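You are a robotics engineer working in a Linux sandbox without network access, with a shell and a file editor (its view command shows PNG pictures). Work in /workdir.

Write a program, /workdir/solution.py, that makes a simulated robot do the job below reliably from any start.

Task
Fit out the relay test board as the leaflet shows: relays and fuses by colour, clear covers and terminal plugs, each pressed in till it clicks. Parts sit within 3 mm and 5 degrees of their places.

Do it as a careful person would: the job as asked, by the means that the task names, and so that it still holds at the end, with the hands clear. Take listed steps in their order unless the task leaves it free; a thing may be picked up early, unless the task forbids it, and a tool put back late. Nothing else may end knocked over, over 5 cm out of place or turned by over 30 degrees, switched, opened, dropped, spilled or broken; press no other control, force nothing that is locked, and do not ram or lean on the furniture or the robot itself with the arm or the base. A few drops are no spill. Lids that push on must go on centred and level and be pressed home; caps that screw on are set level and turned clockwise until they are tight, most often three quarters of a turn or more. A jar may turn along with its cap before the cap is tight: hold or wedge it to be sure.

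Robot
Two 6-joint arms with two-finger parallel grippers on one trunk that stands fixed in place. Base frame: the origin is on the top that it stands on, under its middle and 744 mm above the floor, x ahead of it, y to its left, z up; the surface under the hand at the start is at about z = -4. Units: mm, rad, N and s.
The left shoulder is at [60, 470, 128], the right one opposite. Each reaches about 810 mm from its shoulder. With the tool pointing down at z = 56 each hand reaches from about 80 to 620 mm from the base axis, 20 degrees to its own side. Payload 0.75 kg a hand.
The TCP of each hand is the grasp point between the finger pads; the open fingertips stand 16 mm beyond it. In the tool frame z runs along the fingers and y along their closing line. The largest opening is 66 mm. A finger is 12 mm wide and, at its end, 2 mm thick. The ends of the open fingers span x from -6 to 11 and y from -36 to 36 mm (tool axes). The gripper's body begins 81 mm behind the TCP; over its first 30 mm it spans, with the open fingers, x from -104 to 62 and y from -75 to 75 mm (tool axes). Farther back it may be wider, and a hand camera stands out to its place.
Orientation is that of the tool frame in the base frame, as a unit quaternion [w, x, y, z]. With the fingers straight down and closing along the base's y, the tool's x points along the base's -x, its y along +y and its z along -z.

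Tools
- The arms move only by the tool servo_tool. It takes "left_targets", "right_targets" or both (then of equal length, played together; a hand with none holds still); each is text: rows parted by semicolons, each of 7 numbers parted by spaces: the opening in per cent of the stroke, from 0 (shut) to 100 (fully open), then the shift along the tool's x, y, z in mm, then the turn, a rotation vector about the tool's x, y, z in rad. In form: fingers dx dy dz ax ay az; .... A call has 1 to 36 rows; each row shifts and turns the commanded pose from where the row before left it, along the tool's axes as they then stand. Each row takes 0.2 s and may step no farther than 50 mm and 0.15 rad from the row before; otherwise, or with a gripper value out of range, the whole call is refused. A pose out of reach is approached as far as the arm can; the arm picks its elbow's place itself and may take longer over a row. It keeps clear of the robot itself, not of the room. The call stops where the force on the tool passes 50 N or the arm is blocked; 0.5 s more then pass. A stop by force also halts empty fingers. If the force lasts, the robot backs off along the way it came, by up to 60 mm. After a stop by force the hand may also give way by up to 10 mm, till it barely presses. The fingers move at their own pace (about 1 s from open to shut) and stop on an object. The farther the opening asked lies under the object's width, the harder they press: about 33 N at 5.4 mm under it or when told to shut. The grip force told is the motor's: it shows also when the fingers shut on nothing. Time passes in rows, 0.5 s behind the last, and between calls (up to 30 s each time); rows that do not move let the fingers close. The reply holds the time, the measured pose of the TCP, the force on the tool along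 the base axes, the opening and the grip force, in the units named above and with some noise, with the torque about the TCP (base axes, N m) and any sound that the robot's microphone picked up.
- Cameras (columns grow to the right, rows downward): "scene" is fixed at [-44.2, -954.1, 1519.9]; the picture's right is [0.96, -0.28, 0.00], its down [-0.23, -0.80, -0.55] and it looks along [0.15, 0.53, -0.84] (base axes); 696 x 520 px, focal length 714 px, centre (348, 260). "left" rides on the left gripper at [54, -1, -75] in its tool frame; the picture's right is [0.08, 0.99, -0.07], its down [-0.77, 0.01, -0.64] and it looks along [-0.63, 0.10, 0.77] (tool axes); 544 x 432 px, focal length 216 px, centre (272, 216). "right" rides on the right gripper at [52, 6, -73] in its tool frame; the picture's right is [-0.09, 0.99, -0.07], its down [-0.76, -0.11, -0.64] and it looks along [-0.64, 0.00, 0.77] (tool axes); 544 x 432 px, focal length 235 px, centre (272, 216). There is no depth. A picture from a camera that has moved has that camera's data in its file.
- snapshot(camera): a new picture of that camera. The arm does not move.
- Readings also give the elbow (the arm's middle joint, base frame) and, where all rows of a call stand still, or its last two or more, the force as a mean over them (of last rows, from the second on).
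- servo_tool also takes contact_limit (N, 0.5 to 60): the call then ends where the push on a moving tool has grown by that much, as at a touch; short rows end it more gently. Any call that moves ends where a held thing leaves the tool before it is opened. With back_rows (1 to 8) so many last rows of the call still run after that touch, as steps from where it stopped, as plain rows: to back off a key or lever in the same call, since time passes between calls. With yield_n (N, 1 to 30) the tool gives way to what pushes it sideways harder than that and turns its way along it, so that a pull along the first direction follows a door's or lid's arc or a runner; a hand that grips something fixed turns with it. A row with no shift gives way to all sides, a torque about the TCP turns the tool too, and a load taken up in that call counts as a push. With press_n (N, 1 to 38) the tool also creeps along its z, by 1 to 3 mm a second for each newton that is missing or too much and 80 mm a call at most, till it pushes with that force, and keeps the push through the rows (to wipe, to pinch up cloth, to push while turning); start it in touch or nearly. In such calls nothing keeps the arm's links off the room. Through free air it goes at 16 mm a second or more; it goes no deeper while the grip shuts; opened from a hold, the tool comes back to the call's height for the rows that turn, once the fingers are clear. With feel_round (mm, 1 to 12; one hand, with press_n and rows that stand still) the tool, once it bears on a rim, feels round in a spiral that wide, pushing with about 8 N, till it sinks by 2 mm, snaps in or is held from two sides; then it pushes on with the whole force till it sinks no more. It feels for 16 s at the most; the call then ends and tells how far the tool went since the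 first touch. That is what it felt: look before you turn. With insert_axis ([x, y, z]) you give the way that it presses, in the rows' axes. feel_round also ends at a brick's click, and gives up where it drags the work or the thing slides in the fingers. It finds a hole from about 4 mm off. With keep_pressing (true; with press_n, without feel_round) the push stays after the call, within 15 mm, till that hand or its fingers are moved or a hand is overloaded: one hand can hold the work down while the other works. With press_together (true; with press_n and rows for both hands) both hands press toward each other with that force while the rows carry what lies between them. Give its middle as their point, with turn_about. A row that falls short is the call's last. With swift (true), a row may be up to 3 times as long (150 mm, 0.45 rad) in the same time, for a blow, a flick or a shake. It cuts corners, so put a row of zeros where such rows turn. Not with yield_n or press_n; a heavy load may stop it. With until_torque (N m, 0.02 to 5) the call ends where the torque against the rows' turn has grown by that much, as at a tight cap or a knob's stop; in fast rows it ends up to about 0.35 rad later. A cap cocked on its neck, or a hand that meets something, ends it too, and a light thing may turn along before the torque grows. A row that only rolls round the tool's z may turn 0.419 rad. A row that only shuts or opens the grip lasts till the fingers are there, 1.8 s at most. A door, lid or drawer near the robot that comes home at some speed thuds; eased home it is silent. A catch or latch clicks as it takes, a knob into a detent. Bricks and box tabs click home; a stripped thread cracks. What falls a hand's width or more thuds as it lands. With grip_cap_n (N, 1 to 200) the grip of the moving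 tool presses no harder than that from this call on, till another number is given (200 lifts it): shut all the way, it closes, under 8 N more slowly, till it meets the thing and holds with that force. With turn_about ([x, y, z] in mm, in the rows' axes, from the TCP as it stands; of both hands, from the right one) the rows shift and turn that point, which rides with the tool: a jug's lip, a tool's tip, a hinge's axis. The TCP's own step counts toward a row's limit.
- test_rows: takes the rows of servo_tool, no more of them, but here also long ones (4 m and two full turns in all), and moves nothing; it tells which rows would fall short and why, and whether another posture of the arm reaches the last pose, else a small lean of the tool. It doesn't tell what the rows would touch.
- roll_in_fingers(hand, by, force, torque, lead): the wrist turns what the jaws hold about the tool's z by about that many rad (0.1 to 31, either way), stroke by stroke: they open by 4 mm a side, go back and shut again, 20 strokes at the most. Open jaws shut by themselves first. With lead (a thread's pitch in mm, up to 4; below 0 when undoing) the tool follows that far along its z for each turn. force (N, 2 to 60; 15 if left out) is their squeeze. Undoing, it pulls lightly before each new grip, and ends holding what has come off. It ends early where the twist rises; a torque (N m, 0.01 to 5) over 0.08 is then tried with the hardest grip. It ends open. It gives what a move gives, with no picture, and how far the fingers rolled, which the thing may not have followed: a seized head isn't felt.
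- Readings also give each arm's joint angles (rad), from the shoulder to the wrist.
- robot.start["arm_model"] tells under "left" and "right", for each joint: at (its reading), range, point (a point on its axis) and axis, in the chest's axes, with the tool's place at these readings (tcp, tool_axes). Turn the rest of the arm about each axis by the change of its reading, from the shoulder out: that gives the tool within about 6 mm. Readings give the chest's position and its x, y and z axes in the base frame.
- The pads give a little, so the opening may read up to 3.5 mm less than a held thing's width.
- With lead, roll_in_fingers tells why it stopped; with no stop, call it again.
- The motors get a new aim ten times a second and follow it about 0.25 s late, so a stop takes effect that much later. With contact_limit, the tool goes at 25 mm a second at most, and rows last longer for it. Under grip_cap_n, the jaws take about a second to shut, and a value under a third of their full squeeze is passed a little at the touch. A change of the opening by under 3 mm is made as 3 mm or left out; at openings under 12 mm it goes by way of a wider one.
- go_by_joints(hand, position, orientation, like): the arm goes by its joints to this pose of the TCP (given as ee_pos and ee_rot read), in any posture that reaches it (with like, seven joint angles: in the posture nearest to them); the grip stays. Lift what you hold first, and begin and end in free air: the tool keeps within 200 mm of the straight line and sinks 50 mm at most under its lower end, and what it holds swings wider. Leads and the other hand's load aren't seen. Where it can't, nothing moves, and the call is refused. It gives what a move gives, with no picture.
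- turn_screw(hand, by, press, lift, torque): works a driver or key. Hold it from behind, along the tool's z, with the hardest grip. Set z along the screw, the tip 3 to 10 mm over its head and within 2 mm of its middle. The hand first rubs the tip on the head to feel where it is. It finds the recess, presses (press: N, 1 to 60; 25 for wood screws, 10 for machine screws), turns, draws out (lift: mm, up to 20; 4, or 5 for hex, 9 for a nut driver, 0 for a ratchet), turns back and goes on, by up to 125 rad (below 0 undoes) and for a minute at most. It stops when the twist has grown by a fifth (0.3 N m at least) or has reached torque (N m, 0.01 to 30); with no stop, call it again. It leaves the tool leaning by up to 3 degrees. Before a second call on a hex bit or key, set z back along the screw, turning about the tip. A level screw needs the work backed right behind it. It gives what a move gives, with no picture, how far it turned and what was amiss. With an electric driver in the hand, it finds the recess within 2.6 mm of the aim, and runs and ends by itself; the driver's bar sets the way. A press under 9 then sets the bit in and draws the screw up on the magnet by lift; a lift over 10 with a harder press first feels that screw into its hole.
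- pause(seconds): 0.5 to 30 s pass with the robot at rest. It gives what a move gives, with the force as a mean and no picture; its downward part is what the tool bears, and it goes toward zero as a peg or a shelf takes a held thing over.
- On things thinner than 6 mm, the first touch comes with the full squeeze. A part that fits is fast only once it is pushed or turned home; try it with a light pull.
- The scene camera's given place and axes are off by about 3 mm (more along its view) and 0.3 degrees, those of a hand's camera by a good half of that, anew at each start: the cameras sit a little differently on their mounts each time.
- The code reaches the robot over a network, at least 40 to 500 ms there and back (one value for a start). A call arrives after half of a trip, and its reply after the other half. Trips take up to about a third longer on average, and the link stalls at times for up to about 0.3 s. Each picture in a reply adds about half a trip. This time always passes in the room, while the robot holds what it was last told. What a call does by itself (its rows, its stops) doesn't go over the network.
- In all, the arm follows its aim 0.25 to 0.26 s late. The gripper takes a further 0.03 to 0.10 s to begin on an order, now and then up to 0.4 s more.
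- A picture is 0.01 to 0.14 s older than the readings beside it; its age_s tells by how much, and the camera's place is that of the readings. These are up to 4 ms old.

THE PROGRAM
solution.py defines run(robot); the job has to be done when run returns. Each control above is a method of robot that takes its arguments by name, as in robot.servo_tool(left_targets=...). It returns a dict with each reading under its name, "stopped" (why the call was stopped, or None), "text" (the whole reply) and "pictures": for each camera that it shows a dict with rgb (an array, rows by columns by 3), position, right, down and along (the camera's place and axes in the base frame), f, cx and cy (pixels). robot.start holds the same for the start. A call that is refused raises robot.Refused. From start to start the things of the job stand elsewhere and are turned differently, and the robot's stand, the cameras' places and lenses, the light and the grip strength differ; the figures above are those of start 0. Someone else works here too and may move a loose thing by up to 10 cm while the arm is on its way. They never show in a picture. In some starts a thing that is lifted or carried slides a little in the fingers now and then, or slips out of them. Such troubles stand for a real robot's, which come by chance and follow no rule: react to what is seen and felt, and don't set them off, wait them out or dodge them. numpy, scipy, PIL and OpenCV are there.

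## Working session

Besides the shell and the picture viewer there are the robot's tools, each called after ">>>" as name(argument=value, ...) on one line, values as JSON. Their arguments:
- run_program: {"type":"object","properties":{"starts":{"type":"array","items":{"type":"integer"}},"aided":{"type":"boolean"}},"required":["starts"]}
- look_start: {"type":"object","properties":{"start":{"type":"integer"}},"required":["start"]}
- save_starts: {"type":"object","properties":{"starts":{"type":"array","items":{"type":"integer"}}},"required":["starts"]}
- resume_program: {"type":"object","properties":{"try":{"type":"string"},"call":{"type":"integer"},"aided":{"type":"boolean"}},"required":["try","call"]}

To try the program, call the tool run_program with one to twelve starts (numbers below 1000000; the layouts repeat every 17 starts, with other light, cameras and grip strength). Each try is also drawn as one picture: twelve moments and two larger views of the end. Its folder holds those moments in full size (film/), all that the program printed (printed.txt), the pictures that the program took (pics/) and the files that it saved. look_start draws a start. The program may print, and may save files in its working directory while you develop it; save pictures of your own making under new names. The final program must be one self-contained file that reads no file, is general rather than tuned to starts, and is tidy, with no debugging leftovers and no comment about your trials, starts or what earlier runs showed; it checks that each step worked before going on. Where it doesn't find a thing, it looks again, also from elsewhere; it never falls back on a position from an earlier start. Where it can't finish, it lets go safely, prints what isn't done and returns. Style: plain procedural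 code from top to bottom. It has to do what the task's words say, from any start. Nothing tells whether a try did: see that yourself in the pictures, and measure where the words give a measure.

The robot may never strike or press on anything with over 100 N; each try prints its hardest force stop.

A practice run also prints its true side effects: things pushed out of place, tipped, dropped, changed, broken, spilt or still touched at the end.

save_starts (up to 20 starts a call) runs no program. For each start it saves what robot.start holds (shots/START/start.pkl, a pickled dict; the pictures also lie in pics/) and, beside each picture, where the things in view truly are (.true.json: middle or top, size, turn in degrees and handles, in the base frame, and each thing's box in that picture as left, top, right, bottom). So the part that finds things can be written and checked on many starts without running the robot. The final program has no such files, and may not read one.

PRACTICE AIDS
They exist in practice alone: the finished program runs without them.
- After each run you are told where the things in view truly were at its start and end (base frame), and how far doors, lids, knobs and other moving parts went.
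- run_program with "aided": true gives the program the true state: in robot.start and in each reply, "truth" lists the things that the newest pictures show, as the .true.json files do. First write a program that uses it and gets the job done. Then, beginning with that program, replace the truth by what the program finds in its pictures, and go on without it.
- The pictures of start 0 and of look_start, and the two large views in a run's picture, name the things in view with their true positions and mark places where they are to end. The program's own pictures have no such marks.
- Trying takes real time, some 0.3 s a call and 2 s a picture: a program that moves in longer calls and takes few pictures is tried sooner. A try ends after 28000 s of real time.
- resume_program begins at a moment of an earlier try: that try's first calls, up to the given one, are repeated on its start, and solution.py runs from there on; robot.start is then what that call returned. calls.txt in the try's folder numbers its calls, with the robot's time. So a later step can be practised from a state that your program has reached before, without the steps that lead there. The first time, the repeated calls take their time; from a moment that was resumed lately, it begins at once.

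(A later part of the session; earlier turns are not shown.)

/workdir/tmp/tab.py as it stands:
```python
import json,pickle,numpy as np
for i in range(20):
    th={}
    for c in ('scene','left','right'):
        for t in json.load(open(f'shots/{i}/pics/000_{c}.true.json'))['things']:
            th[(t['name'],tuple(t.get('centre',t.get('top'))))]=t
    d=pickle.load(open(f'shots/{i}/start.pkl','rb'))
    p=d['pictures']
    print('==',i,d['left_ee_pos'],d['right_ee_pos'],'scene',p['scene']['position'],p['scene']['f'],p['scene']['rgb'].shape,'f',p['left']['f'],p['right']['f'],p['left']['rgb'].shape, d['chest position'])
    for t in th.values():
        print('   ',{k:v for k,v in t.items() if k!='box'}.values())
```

```bash
cd /workdir && python3 tmp/tab.py | sed 's/dict_values//' | tail -n +231; ls runs/*
```

```text
    (['red fuse', [356.0, -270.0, 16.0], [27.0, 8.0, 30.0], -81.0, 0, [1.0, 31.0]])
    (['red fuse', [364.0, -320.0, 16.0], [27.0, 8.0, 30.0], 99.0, 0, [1.0, 31.0]])
    (['blue fuse', [349.0, -220.0, 16.0], [27.0, 8.0, 30.0], -81.0, 0, [1.0, 31.0]])
    (['red fuse', [372.0, -370.0, 16.0], [27.0, 8.0, 30.0], -81.0, 0, [1.0, 31.0]])
    (['terminal plug', [261.0, -234.0, 13.0], [22.0, 16.0, 23.0], -81.0, 3, [1.0, 25.0]])
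    (['terminal plug', [268.0, -284.0, 13.0], [22.0, 16.0, 23.0], -81.0, 3, [1.0, 25.0]])
    (['terminal plug', [276.0, -333.0, 13.0], [22.0, 16.0, 23.0], -81.0, 3, [1.0, 25.0]])
    (['terminal plug', [283.0, -383.0, 13.0], [22.0, 16.0, 23.0], -81.0, 3, [1.0, 25.0]])
== 14 [288.6, -0.5, 215.3] [309.3, -340.1, 239.9] scene [-104.2  624.7  782.2] 610.7 (520, 696, 3) f 220.8 259.7 (432, 544, 3) [0.0, 0.0, 127.9]
    (['blue relay', [90.0, 258.0, 20.0], [28.0, 34.0, 40.0], -118.0, 0, [0.0, 40.0]])
    (['yellow relay', [136.0, 208.0, 20.0], [28.0, 34.0, 40.0], -10.0, 0, [0.0, 40.0]])
    (['yellow relay', [165.0, 151.0, 20.0], [28.0, 34.0, 40.0], -113.0, 0, [0.0, 40.0]])
    (['blue relay', [189.0, 85.0, 20.0], [28.0, 34.0, 40.0], -153.0, 0, [0.0, 40.0]])
    (['relay cover', [185.0, 242.0, 20.0], [33.0, 39.0, 39.0], 88.0, 0, [0.0, 39.0]])
    (['relay cover', [225.0, 190.0, 20.0], [33.0, 39.0, 39.0], 0.0, 0, [0.0, 39.0]])
    (['relay cover', [274.0, 135.0, 20.0], [33.0, 39.0, 39.0], -155.0, 0, [0.0, 39.0]])
    (['red fuse', [359.0, -322.0, 17.0], [29.0, 9.0, 32.0], -72.0, 0, [1.0, 33.0]])
    (['red fuse', [376.0, -373.0, 17.0], [29.0, 9.0, 32.0], -72.0, 0, [1.0, 33.0]])
    (['blue fuse', [342.0, -270.0, 17.0], [29.0, 9.0, 32.0], -72.0, 0, [1.0, 33.0]])
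    (['red fuse', [393.0, -425.0, 17.0], [29.0, 9.0, 32.0], -72.0, 0, [1.0, 33.0]])
    (['terminal plug', [250.0, -300.0, 13.0], [24.0, 17.0, 25.0], -72.0, 3, [0.0, 26.0]])
    (['terminal plug', [267.0, -352.0, 13.0], [24.0, 17.0, 25.0], -72.0, 3, [0.0, 26.0]])
    (['terminal plug', [284.0, -404.0, 13.0], [24.0, 17.0, 25.0], -72.0, 3, [0.0, 26.0]])
    (['terminal plug', [319.0, -450.0, 13.0], [24.0, 17.0, 25.0], -65.0, 6, [0.0, 27.0]])
    (['fuse tray', [322.0, -363.0, 4.0], [238.0, 202.0, 16.0], -72.0, 0, [-4.0, 12.0]])
== 15 [345.0, 69.7, 213.7] [278.5, -218.0, 324.0] scene [ 120.3 -927.   442. ] 705.5 (520, 696, 3) f 245.1 211.6 (432, 544, 3) [0.0, -0.0, 128.0]
    (['blue relay', [424.0, -382.0, 17.0], [28.0, 34.0, 40.0], -105.0, 0, [-3.0, 37.0]])
    (['yellow relay', [426.0, -328.0, 17.0], [28.0, 34.0, 40.0], -70.0, 0, [-3.0, 37.0]])
    (['yellow relay', [424.0, -268.0, 17.0], [28.0, 34.0, 40.0], 114.0, 0, [-3.0, 37.0]])
    (['blue relay', [432.0, -446.0, 17.0], [28.0, 34.0, 40.0], 117.0, 0, [-3.0, 37.0]])
    (['relay cover', [335.0, -441.0, 17.0], [33.0, 39.0, 39.0], -79.0, 0, [-3.0, 37.0]])
    (['relay cover', [345.0, -392.0, 17.0], [33.0, 39.0, 39.0], 86.0, 0, [-3.0, 37.0]])
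    (['relay cover', [356.0, -338.0, 17.0], [33.0, 39.0, 39.0], -78.0, 0, [-3.0, 37.0]])
    (['relay cover', [347.0, -274.0, 17.0], [33.0, 39.0, 39.0], -83.0, 0, [-3.0, 37.0]])
    (['red fuse', [195.0, 235.0, 15.0], [29.0, 9.0, 32.0], 94.0, 0, [-2.0, 31.0]])
    (['red fuse', [192.0, 289.0, 15.0], [29.0, 9.0, 32.0], 94.0, 0, [-2.0, 31.0]])
    (['blue fuse', [198.0, 180.0, 15.0], [29.0, 9.0, 32.0], 94.0, 0, [-2.0, 31.0]])
    (['red fuse', [188.0, 344.0, 15.0], [29.0, 9.0, 32.0], 94.0, 0, [-2.0, 31.0]])
    (['terminal plug', [295.0, 186.0, 11.0], [24.0, 17.0, 25.0], 94.0, 3, [-2.0, 24.0]])
    (['terminal plug', [272.0, 239.0, 11.0], [24.0, 17.0, 25.0], 106.0, 7, [-3.0, 24.0]])
    (['terminal plug', [288.0, 295.0, 11.0], [24.0, 17.0, 25.0], 94.0, 3, [-2.0, 24.0]])
    (['terminal plug', [285.0, 350.0, 11.0], [24.0, 17.0, 25.0], 94.0, 3, [-2.0, 24.0]])
== 16 [333.6, 115.7, 266.1] [317.1, -154.9, 260.6] scene [-730.7  459.2  826.6] 714.3 (520, 696, 3) f 246.9 250.3 (432, 544, 3) [-0.0, -0.0, 127.9]
    (['blue relay', [167.0, 163.0, 20.0], [28.0, 33.0, 39.0], 151.0, 0, [1.0, 40.0]])
    (['yellow relay', [170.0, 220.0, 20.0], [28.0, 33.0, 39.0], 27.0, 0, [1.0, 40.0]])
    (['yellow relay', [154.0, 286.0, 20.0], [28.0, 33.0, 39.0], 32.0, 0, [1.0, 40.0]])
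    (['blue relay', [152.0, 342.0, 20.0], [28.0, 33.0, 39.0], 86.0, 0, [1.0, 40.0]])
    (['relay cover', [224.0, 359.0, 20.0], [32.0, 38.0, 38.0], -19.0, 0, [1.0, 39.0]])
    (['relay cover', [232.0, 301.0, 20.0], [32.0, 38.0, 38.0], -101.0, 0, [1.0, 39.0]])
    (['relay cover', [245.0, 249.0, 20.0], [32.0, 38.0, 38.0], -113.0, 0, [1.0, 39.0]])
    (['relay cover', [275.0, 193.0, 20.0], [32.0, 38.0, 38.0], 105.0, 0, [1.0, 39.0]])
    (['red fuse', [343.0, -218.0, 18.0], [29.0, 9.0, 31.0], -79.0, 0, [2.0, 33.0]])
    (['red fuse', [353.0, -270.0, 18.0], [29.0, 9.0, 31.0], -79.0, 0, [2.0, 33.0]])
    (['blue fuse', [333.0, -166.0, 18.0], [29.0, 9.0, 31.0], -79.0, 0, [2.0, 33.0]])
    (['red fuse', [355.0, -339.0, 17.0], [29.0, 9.0, 31.0], 113.0, 3, [1.0, 32.0]])
    (['terminal plug', [240.0, -183.0, 14.0], [24.0, 17.0, 25.0], -79.0, 3, [1.0, 27.0]])
    (['terminal plug', [250.0, -235.0, 14.0], [24.0, 17.0, 25.0], -79.0, 3, [1.0, 27.0]])
    (['terminal plug', [260.0, -287.0, 14.0], [24.0, 17.0, 25.0], -79.0, 3, [1.0, 27.0]])
    (['terminal plug', [270.0, -339.0, 14.0], [24.0, 17.0, 25.0], -79.0, 3, [1.0, 27.0]])
== 17 [333.6, 112.9, 235.8] [367.5, -196.4, 216.4] scene [-325.2  354.7  807.6] 714.3 (520, 696, 3) f 260.4 225.0 (432, 544, 3) [0.1, -0.1, 127.8]
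    (['blue relay', [222.0, 337.0, 19.0], [26.0, 32.0, 37.0], -119.0, 0, [0.0, 37.0]])
    (['yellow relay', [256.0, 386.0, 19.0], [26.0, 32.0, 37.0], -21.0, 0, [0.0, 37.0]])
    (['yellow relay', [245.0, 262.0, 19.0], [26.0, 32.0, 37.0], 159.0, 0, [0.0, 37.0]])
    (['blue relay', [248.0, 209.0, 19.0], [26.0, 32.0, 37.0], -64.0, 0, [0.0, 37.0]])
    (['relay cover', [323.0, 383.0, 18.0], [31.0, 36.0, 37.0], -159.0, 0, [0.0, 37.0]])
    (['relay cover', [324.0, 318.0, 18.0], [31.0, 36.0, 37.0], 21.0, 0, [0.0, 37.0]])
    (['relay cover', [351.0, 267.0, 18.0], [31.0, 36.0, 37.0], 15.0, 0, [0.0, 37.0]])
    (['relay cover', [351.0, 213.0, 18.0], [31.0, 36.0, 37.0], -172.0, 0, [0.0, 37.0]])
    (['red fuse', [331.0, -296.0, 16.0], [27.0, 8.0, 30.0], -108.0, 0, [1.0, 31.0]])
    (['red fuse', [316.0, -344.0, 16.0], [27.0, 8.0, 30.0], -108.0, 0, [1.0, 31.0]])
    (['blue fuse', [357.0, -243.0, 16.0], [27.0, 8.0, 30.0], 79.0, 0, [1.0, 31.0]])
    (['red fuse', [287.0, -399.0, 15.0], [27.0, 8.0, 30.0], 70.0, 1, [0.0, 30.0]])
    (['terminal plug', [262.0, -220.0, 12.0], [22.0, 16.0, 23.0], -108.0, 3, [0.0, 25.0]])
    (['terminal plug', [246.0, -269.0, 12.0], [22.0, 16.0, 23.0], -108.0, 3, [0.0, 25.0]])
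    (['terminal plug', [230.0, -317.0, 12.0], [22.0, 16.0, 23.0], -108.0, 3, [0.0, 25.0]])
    (['terminal plug', [215.0, -365.0, 12.0], [22.0, 16.0, 23.0], -108.0, 3, [0.0, 25.0]])
== 18 [315.4, 158.4, 253.5] [329.1, -126.9, 212.5] scene [-315.4  895.6  965.6] 714.3 (520, 696, 3) f 257.9 236.9 (432, 544, 3) [0.1, -0.0, 128.0]
    (['blue relay', [222.0, 404.0, 15.0], [27.0, 33.0, 39.0], 131.0, 0, [-4.0, 35.0]])
    (['yellow relay', [259.0, 349.0, 15.0], [27.0, 33.0, 39.0], -52.0, 0, [-4.0, 35.0]])
    (['yellow relay', [236.0, 282.0, 15.0], [27.0, 33.0, 39.0], 0.0, 0, [-4.0, 35.0]])
    (['blue relay', [208.0, 235.0, 15.0], [27.0, 33.0, 39.0], -148.0, 0, [-4.0, 35.0]])
    (['relay cover', [348.0, 389.0, 15.0], [32.0, 38.0, 38.0], 122.0, 0, [-4.0, 34.0]])
    (['relay cover', [320.0, 332.0, 15.0], [32.0, 38.0, 38.0], -126.0, 0, [-4.0, 34.0]])
    (['relay cover', [300.0, 283.0, 15.0], [32.0, 38.0, 38.0], 30.0, 0, [-4.0, 34.0]])
    (['relay cover', [318.0, 218.0, 15.0], [32.0, 38.0, 38.0], -31.0, 0, [-4.0, 34.0]])
    (['red fuse', [269.0, -247.0, 13.0], [28.0, 9.0, 31.0], -87.0, 0, [-3.0, 29.0]])
    (['red fuse', [272.0, -300.0, 13.0], [28.0, 9.0, 31.0], -87.0, 0, [-3.0, 29.0]])
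    (['blue fuse', [266.0, -195.0, 13.0], [28.0, 9.0, 31.0], -87.0, 0, [-3.0, 29.0]])
    (['red fuse', [275.0, -353.0, 13.0], [28.0, 9.0, 31.0], -87.0, 0, [-3.0, 29.0]])
    (['terminal plug', [172.0, -200.0, 9.0], [24.0, 17.0, 25.0], -87.0, 4, [-4.0, 22.0]])
    (['terminal plug', [175.0, -253.0, 9.0], [24.0, 17.0, 25.0], -87.0, 4, [-4.0, 22.0]])
    (['terminal plug', [178.0, -306.0, 9.0], [24.0, 17.0, 25.0], -87.0, 4, [-4.0, 22.0]])
    (['terminal plug', [181.0, -358.0, 9.0], [24.0, 17.0, 25.0], -87.0, 4, [-4.0, 22.0]])
== 19 [316.0, 156.3, 275.0] [343.7, -79.6, 215.5] scene [-105.8  427.7 1341.2] 714.3 (520, 696, 3) f 248.5 210.2 (432, 544, 3) [-0.1, 0.1, 128.0]
    (['blue relay', [329.0, 369.0, 19.0], [26.0, 31.0, 37.0], 166.0, 0, [1.0, 37.0]])
    (['yellow relay', [320.0, 314.0, 19.0], [26.0, 31.0, 37.0], 35.0, 0, [1.0, 37.0]])
    (['yellow relay', [284.0, 256.0, 19.0], [26.0, 31.0, 37.0], 10.0, 0, [1.0, 37.0]])
    (['blue relay', [272.0, 209.0, 19.0], [26.0, 31.0, 37.0], 156.0, 0, [1.0, 37.0]])
    (['relay cover', [410.0, 368.0, 19.0], [30.0, 36.0, 36.0], 100.0, 0, [1.0, 37.0]])
    (['relay cover', [369.0, 312.0, 19.0], [30.0, 36.0, 36.0], -81.0, 0, [1.0, 37.0]])
    (['relay cover', [375.0, 253.0, 19.0], [30.0, 36.0, 36.0], 98.0, 0, [1.0, 37.0]])
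    (['relay cover', [366.0, 185.0, 19.0], [30.0, 36.0, 36.0], -60.0, 0, [1.0, 37.0]])
    (['red fuse', [189.0, -188.0, 16.0], [27.0, 8.0, 30.0], -73.0, 0, [1.0, 31.0]])
    (['red fuse', [203.0, -236.0, 16.0], [27.0, 8.0, 30.0], -73.0, 0, [1.0, 31.0]])
    (['blue fuse', [174.0, -140.0, 16.0], [27.0, 8.0, 30.0], -73.0, 0, [1.0, 31.0]])
    (['red fuse', [218.0, -283.0, 16.0], [27.0, 8.0, 30.0], -73.0, 0, [1.0, 31.0]])
    (['terminal plug', [89.0, -167.0, 13.0], [22.0, 16.0, 23.0], -73.0, 3, [1.0, 25.0]])
    (['terminal plug', [104.0, -214.0, 13.0], [22.0, 16.0, 23.0], -73.0, 3, [1.0, 25.0]])
    (['terminal plug', [140.0, -263.0, 12.0], [22.0, 16.0, 23.0], -82.0, 6, [0.0, 25.0]])
    (['terminal plug', [154.0, -302.0, 12.0], [22.0, 16.0, 23.0], -66.0, 4, [0.0, 24.0]])
pics
```

View /workdir/runs/002_start6/pics/000_scene.png

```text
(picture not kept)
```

```bash
cd /workdir && mkdir -p dev && cat > dev/base0.py <<'E'
import numpy as np, pickle, time
from scipy.spatial.transform import Rotation as Rot
LOG=[]
S={}
def rec(tag,r):
    S['last']=r
    LOG.append((tag,r))
    return r
def save():
    pickle.dump(LOG,open('log.pkl','wb'))
def pose(r,h):
    q=r[h+'_ee_rot']
    return np.array(r[h+'_ee_pos'],float),Rot.from_quat([q[1],q[2],q[3],q[0]]).as_matrix()
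def down(yaw=0,pitch=0):
    return Rot.from_euler('z',yaw,degrees=True).as_matrix()@Rot.from_euler('y',pitch,degrees=True).as_matrix()@np.diag([-1.,1,-1])
def rows_to(p0,R0,p1,R1,g,step=30,astep=0.12,still=0):
    rv=Rot.from_matrix(R0.T@R1).as_rotvec()
    n=max(1,int(np.ceil(np.linalg.norm(p1-p0)/step)),int(np.ceil(np.linalg.norm(rv)/astep)))
    rows=[];R=R0
    for i in range(n):
        d=R.T@(p1-p0)/n
        rows.append([g,*d,*(rv/n)])
        R=R@Rot.from_rotvec(rv/n).as_matrix()
    rows+= [[g,0,0,0,0,0,0]]*still
    return rows
def txt(rows): return '; '.join(' '.join('%.4f'%v for v in r) for r in rows)
def move(robot,h,p,R,g=100,**kw):
    p0,R0=pose(S['last'],h)
    r=rec('move',robot.servo_tool(**{h+'_targets':txt(rows_to(p0,R0,np.array(p,float),R,g))},**kw))
    p1,R1=pose(r,h)
    print(h,'aim',np.round(p,1),'err',np.round(p1-p,1),np.round(Rot.from_matrix(R1@R.T).as_rotvec(degrees=True),2),'F',r[h+'_wrist_force'],r['stopped'],r['time_s'],list(r['pictures']))
    return r
def snap(robot,c):
    r=robot.snapshot(camera=c)
    LOG.append(('snap',r))
    return r
E
cat dev/base0.py - > solution.py <<'E'
def run(robot):
    rec('start',robot.start)
    print([a for a in dir(robot) if not a.startswith('_')])
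    t=time.time()
    r=move(robot,'right',[300,-330,220],down()); print(r['text']); print(r.keys())
    r=move(robot,'right',[300,-330,220],down())
    r=move(robot,'right',[300,-330,220],down())
    r=snap(robot,'right'); print(r['text']); print(r.keys())
    for y in (80,0,-80):
        move(robot,'left',[350,y,190],down(0,-10)); snap(robot,'left')
    for y in (60,-60):
        move(robot,'left',[340,y,120],down(0,-30)); snap(robot,'left')
    move(robot,'left',[250,0,150],down(0,30)); snap(robot,'left')
    move(robot,'left',[200,0,90],down(0,30)); snap(robot,'left')
    move(robot,'left',[250,0,110],down()); snap(robot,'left')
    move(robot,'left',[250,0,70],down()); snap(robot,'left')
    move(robot,'left',[280,30,55],down()); snap(robot,'left')
    move(robot,'left',[220,30,55],down()); snap(robot,'left')
    move(robot,'left',[220,30,120],down())
    move(robot,'left',[250,240,120],down()); snap(robot,'left')
    move(robot,'left',[250,240,70],down()); snap(robot,'left')
    move(robot,'left',[340,240,70],down()); snap(robot,'left')
    move(robot,'right',[290,-300,120],down(-18)); snap(robot,'right')
    move(robot,'right',[331,-296,60],down(-18)); snap(robot,'right')
    move(robot,'right',[246,-269,55],down(-18)); snap(robot,'right')
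    snap(robot,'scene')
    print('real',time.time()-t)
    save()
E
```

```text
(no output)
```

>>> run_program(starts=[0], aided=true)

```text
start 0: the program ran to its end; ended at 48 s after 40 calls; force stops 0; side effects: none; picture: runs/003_start0/film.png
truly, at the start (base frame, mm): blue relay middle [222.0, 337.0, 19.0], turned -119.0 degrees; yellow relay middle [256.0, 386.0, 19.0], turned -21.0 degrees; yellow relay middle [245.0, 262.0, 19.0], turned 159.0 degrees; blue relay middle [248.0, 209.0, 19.0], turned -64.0 degrees; relay cover middle [323.0, 383.0, 18.0], turned -159.0 degrees; relay cover middle [324.0, 318.0, 18.0], turned 21.0 degrees; relay cover middle [351.0, 267.0, 18.0], turned 15.0 degrees; relay cover middle [351.0, 213.0, 18.0], turned -172.0 degrees; red fuse middle [331.0, -296.0, 16.0], turned -108.0 degrees; red fuse middle [316.0, -344.0, 16.0], turned -108.0 degrees; blue fuse middle [347.0, -248.0, 16.0], turned -108.0 degrees; red fuse middle [287.0, -399.0, 15.0], turned 70.0 degrees; terminal plug middle [246.0, -269.0, 12.0], turned -108.0 degrees; terminal plug middle [230.0, -317.0, 12.0], turned -108.0 degrees; terminal plug middle [215.0, -365.0, 12.0], turned -108.0 degrees; fuse tray middle [281.0, -306.0, 4.0], turned -108.0 degrees
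truly, at the end (base frame, mm): blue relay middle [222.0, 337.0, 19.0], turned -119.0 degrees; yellow relay middle [256.0, 386.0, 19.0], turned -21.0 degrees; yellow relay middle [245.0, 262.0, 19.0], turned 159.0 degrees; blue relay middle [248.0, 209.0, 19.0], turned -64.0 degrees; relay cover middle [323.0, 383.0, 18.0], turned -159.0 degrees; relay cover middle [324.0, 318.0, 18.0], turned 21.0 degrees; relay cover middle [351.0, 267.0, 18.0], turned 15.0 degrees; relay cover middle [351.0, 213.0, 18.0], turned -172.0 degrees; red fuse middle [331.0, -296.0, 16.0], turned -108.0 degrees; red fuse middle [316.0, -344.0, 16.0], turned -108.0 degrees; blue fuse middle [347.0, -248.0, 16.0], turned -108.0 degrees; red fuse middle [287.0, -399.0, 15.0], turned 70.0 degrees; terminal plug middle [262.0, -220.0, 12.0], turned -108.0 degrees; terminal plug middle [246.0, -269.0, 12.0], turned -108.0 degrees; terminal plug middle [230.0, -317.0, 12.0], turned -108.0 degrees; terminal plug middle [215.0, -365.0, 12.0], turned -108.0 degrees
 0.0, 0.0], [0.0, 1.0, 0.0], [0.0, 0.0, 1.0]]
dict_keys(['stopped', 'text', 'time_s', 'left_ee_pos', 'left_ee_rot', 'left_wrist_force', 'left_torque', 'left_width', 'left_grip_force', 'left_joint angles', 'left_elbow', 'right_ee_pos', 'right_ee_rot', 'right_wrist_force', 'right_torque', 'right_width', 'right_grip_force', 'right_joint angles', 'right_elbow', "right joints allow a turn about the tool's z of", 'chest position', 'chest axes', 'truth', 'pictures'])
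right aim [ 300 -330  220] err [-0.2 -1.  -1.1] [-0.11 -0.11 -0.11] F [6.3, 3.1, 4.2] None 3.1 []
right aim [ 300 -330  220] err [-0.7  0.  -1.2] [-0.11 -0.11  0.  ] F [2.3, 1.1, -2.6] None 4.2 []
taken
dict_keys(['stopped', 'text', 'taken', 'truth', 'pictures'])
left aim [350  80 190] err [-0.4 -0.1 -6.2] [ 0.47  0.82 -0.07] F [7.8, -11.9, 3.0] None 6.4 []
left aim [350   0 190] err [-0.2  1.8  7.1] [-0.8  -1.02 -0.07] F [-6.4, 13.3, -5.5] None 8.6 []
left aim [350 -80 190] err [-0.7 65.   6.9] [-0.81 -0.78  0.04] F [0.7, -0.4, 2.2] None 10.5 []
left aim [340  60 120] err [ -1.2   3.3 -11.1] [1.66 0.93 0.44] F [3.2, -10.3, -0.7] None 13.2 []
left aim [340 -60 120] err [ 0.9  0.3 13.3] [-1.17 -0.85 -0.08] F [-5.0, 14.7, -2.9] None 15.9 []
left aim [250   0 150] err [  1.2  -2.9 -10.5] [ 0.8  -0.09 -0.1 ] F [5.0, -7.9, -2.0] None 19.5 []
left aim [200   0  90] err [ 0.6  1.6 -0.4] [ 0.8   0.16 -0.1 ] F [7.7, -15.4, -0.9] None 21.7 []
left aim [250   0 110] err [-1.6 -1.3  1.7] [-0.46  0.57 -0.11] F [6.0, -14.6, 0.5] None 24.3 []
left aim [250   0  70] err [ 0.8 -1.1 13.7] [-1.49 -0.57 -0.11] F [0.5, -0.8, 2.9] None 26.4 []
left aim [280  30  55] err [-0.6  1.3 -6.9] [0.57 0.   0.34] F [4.3, -8.8, 0.2] None 28.5 []
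left aim [220  30  55] err [-1.3  0.3 -4.1] [ 0.8   0.11 -0.34] F [4.3, -11.6, -2.7] None 30.5 []
left aim [220  30 120] err [ 0.   3.3 -4.8] [0.46 0.   0.23] F [0.0, -2.0, -4.6] None 32.8 []
left aim [250 240 120] err [ 1.5 -3.   3.9] [-1.26  0.11 -0.11] F [4.8, -5.6, 1.5] None 35.2 []
left aim [250 240  70] err [ 0.4 -1.7  6.6] [-0.92 -0.57  0.23] F [0.6, -0.3, 4.5] None 37.3 []
left aim [340 240  70] err [-1.5  2.  -3.9] [ 0.34  0.34 -0.23] F [-6.1, 4.2, -1.6] None 39.5 []
right aim [ 290 -300  120] err [2.1 0.7 7.9] [ 0.57 -0.79  0.28] F [0.1, 0.3, 4.0] None 41.9 []
right aim [ 331 -296   60] err [-4.8 -0.9 -2.4] [-0.4   0.41 -0.06] F [-6.0, -2.5, 0.9] None 44.1 []
right aim [ 246 -269   55] err [ 7.1  1.6 -4.9] [-0.24 -0.08  0.17] F [5.0, 5.9, -1.6] None 46.3 []
real 32.601571559906006
```

```bash
cd /workdir; ls runs/003_start0 runs/003_start0/pics; head -40 runs/003_start0/printed.txt; head -8 runs/003_start0/calls.txt | cut -c1-250
cat > dev/mont.py <<'E'
import sys,cv2,numpy as np
# usage: mont.py out cols scale rot files...
out,cols,scale,rot=sys.argv[1],int(sys.argv[2]),float(sys.argv[3]),int(sys.argv[4])
ims=[]
for f in sys.argv[5:]:
    crop=None
    if '@' in f: f,c=f.split('@'); crop=[int(v) for v in c.split(',')]
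    im=cv2.imread(f)
    if rot and 'scene' not in f: im=im[::-1,::-1].copy()
    if crop: im=im[crop[1]:crop[3],crop[0]:crop[2]]
    im=cv2.resize(im,None,fx=scale,fy=scale,interpolation=cv2.INTER_CUBIC)
    cv2.putText(im,f.split('/')[-1][:-4],(4,14),0,0.5,(0,255,255),1)
    ims.append(im)
h=max(i.shape[0] for i in ims);w=max(i.shape[1] for i in ims)
rows=(len(ims)+cols-1)//cols
M=np.zeros((rows*h,cols*w,3),np.uint8)
for k,i in enumerate(ims): M[k//cols*h:k//cols*h+i.shape[0],k%cols*w:k%cols*w+i.shape[1]]=i
cv2.imwrite(out,M)
E
```

```text
runs/003_start0:
calls.txt
film
film.png
log.pkl
pics
printed.txt
solution.py

runs/003_start0/pics:
000_left.json
000_left.png
000_right.json
000_right.png
000_scene.json
000_scene.png
004_right.json
004_right.png
007_left.json
007_left.png
009_left.json
009_left.png
011_left.json
011_left.png
014_left.json
014_left.png
016_left.json
016_left.png
019_left.json
019_left.png
021_left.json
021_left.png
023_left.json
023_left.png
026_left.json
026_left.png
028_left.json
028_left.png
031_left.json
031_left.png
034_left.json
034_left.png
037_left.json
037_left.png
039_left.json
039_left.png
042_right.json
042_right.png
044_right.json
044_right.png
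046_right.json
046_right.png
047_scene.json
047_scene.png
['Refused', 'start']
right aim [ 300 -330  220] err [1.4 0.  0. ] [-0.11  0.46 -0.11] F [6.6, 4.6, 2.9] None 1.8 []
time_s: 1.8
left_ee_pos: [341.1, 88.2, 237.7]
left_ee_rot: [-0.005, 0.003, 1.0, 0.006]
left_wrist_force: [1.5, -2.1, 1.9]
left_torque: [0.23, 0.07, 0.06]
left_width: 66.1
left_grip_force: 0.1
left_joint angles: [0.935, 0.452, 0.0, 0.899, 0.002, 1.806, 0.93]
left_elbow: [170.0, 320.9, 371.8]
right_ee_pos: [301.4, -330.0, 220.0]
right_ee_rot: [-0.004, 0.001, 1.0, -0.001]
right_wrist_force: [6.6, 4.6, 2.9]
right_torque: [-0.06, 0.14, 0.01]
right_width: 66.1
right_grip_force: 0.0
right_joint angles: [0.524, -0.258, 0.0, 1.874, 0.003, 1.534, 0.524]
right_elbow: [43.9, -479.0, 433.1]
right joints allow a turn about the tool's z of: [2.443, -3.491]
chest position: [0.1, -0.1, 128.0]
chest axes: [[1.0, 0.0, 0.0], [0.0, 1.0, 0.0], [0.0, 0.0, 1.0]]
dict_keys(['stopped', 'text', 'time_s', 'left_ee_pos', 'left_ee_rot', 'left_wrist_force', 'left_torque', 'left_width', 'left_grip_force', 'left_joint angles', 'left_elbow', 'right_ee_pos', 'right_ee_rot', 'right_wrist_force', 'right_torque', 'right_width', 'right_grip_force', 'right_joint angles', 'right_elbow', "right joints allow a turn about the tool's z of", 'chest position', 'chest axes', 'truth', 'pictures'])
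right aim [ 300 -330  220] err [-0.2 -1.  -1.1] [-0.11 -0.11 -0.11] F [6.3, 3.1, 4.2] None 3.1 []
right aim [ 300 -330  220] err [-0.7  0.  -1.2] [-0.11 -0.11  0.  ] F [2.3, 1.1, -2.6] None 4.2 []
taken
dict_keys(['stopped', 'text', 'taken', 'truth', 'pictures'])
left aim [350  80 190] err [-0.4 -0.1 -6.2] [ 0.47  0.82 -0.07] F [7.8, -11.9, 3.0] None 6.4 []
left aim [350   0 190] err [-0.2  1.8  7.1] [-0.8  -1.02 -0.07] F [-6.4, 13.3, -5.5] None 8.6 []
left aim [350 -80 190] err [-0.7 65.   6.9] [-0.81 -0.78  0.04] F [0.7, -0.4, 2.2] None 10.5 []
left aim [340  60 120] err [ -1.2   3.3 -11.1] [1.66 0.93 0.44] F [3.2, -10.3, -0.7] None 13.2 []
left aim [340 -60 120] err [ 0.9  0.3 13.3] [-1.17 -0.85 -0.08] F [-5.0, 14.7, -2.9] None 15.9 []
left aim [250   0 150] err [  1.2  -2.9 -10.5] [ 0.8  -0.09 -0.1 ] F [5.0, -7.9, -2.0] None 19.5 []
left aim [200   0  90] err [ 0.6  1.6 -0.4] [ 0.8   0.16 -0.1 ] F [7.7, -15.4, -0.9] None 21.7 []
left aim [250   0 110] err [-1.6 -1.3  1.7] [-0.46  0.57 -0.11] F [6.0, -14.6, 0.5] None 24.3 []
left aim [250   0  70] err [ 0.8 -1.1 13.7] [-1.49 -0.57 -0.11] F [0.5, -0.8, 2.9] None 26.4 []
left aim [280  30  55] err [-0.6  1.3 -6.9] [0.57 0.   0.34] F [4.3, -8.8, 0.2] None 28.5 []
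left aim [220  30  55] err [-1.3  0.3 -4.1] [ 0.8   0.11 -0.34] F [4.3, -11.6, -2.7] None 30.5 []
left aim [220  30 120] err [ 0.   3.3 -4.8] [0.46 0.   0.23] F [0.0, -2.0, -4.6] None 32.8 []
left aim [250 240 120] err [ 1.5 -3.   3.9] [-1.26  0.11 -0.11] F [4.8, -5.6, 1.5] None 35.2 []
1 1.8 s servo_tool
2 3.1 s servo_tool
3 4.2 s servo_tool
4 4.6 s snapshot
5 6.4 s servo_tool
6 6.9 s snapshot
7 8.6 s servo_tool
8 9.0 s snapshot
```

```bash
cd /workdir && P=runs/003_start0/pics; python3 dev/mont.py tmp/a.png 2 1.8 1 $P/009_left.png $P/014_left.png $P/016_left.png $P/019_left.png;  python3 dev/mont.py tmp/b.png 2 1.8 1 $P/021_left.png $P/023_left.png $P/028_left.png $P/031_left.png; python3 dev/mont.py tmp/c.png 2 1.8 1 $P/037_left.png $P/039_left.png $P/044_right.png $P/046_right.png
```

```text
(no output)
```

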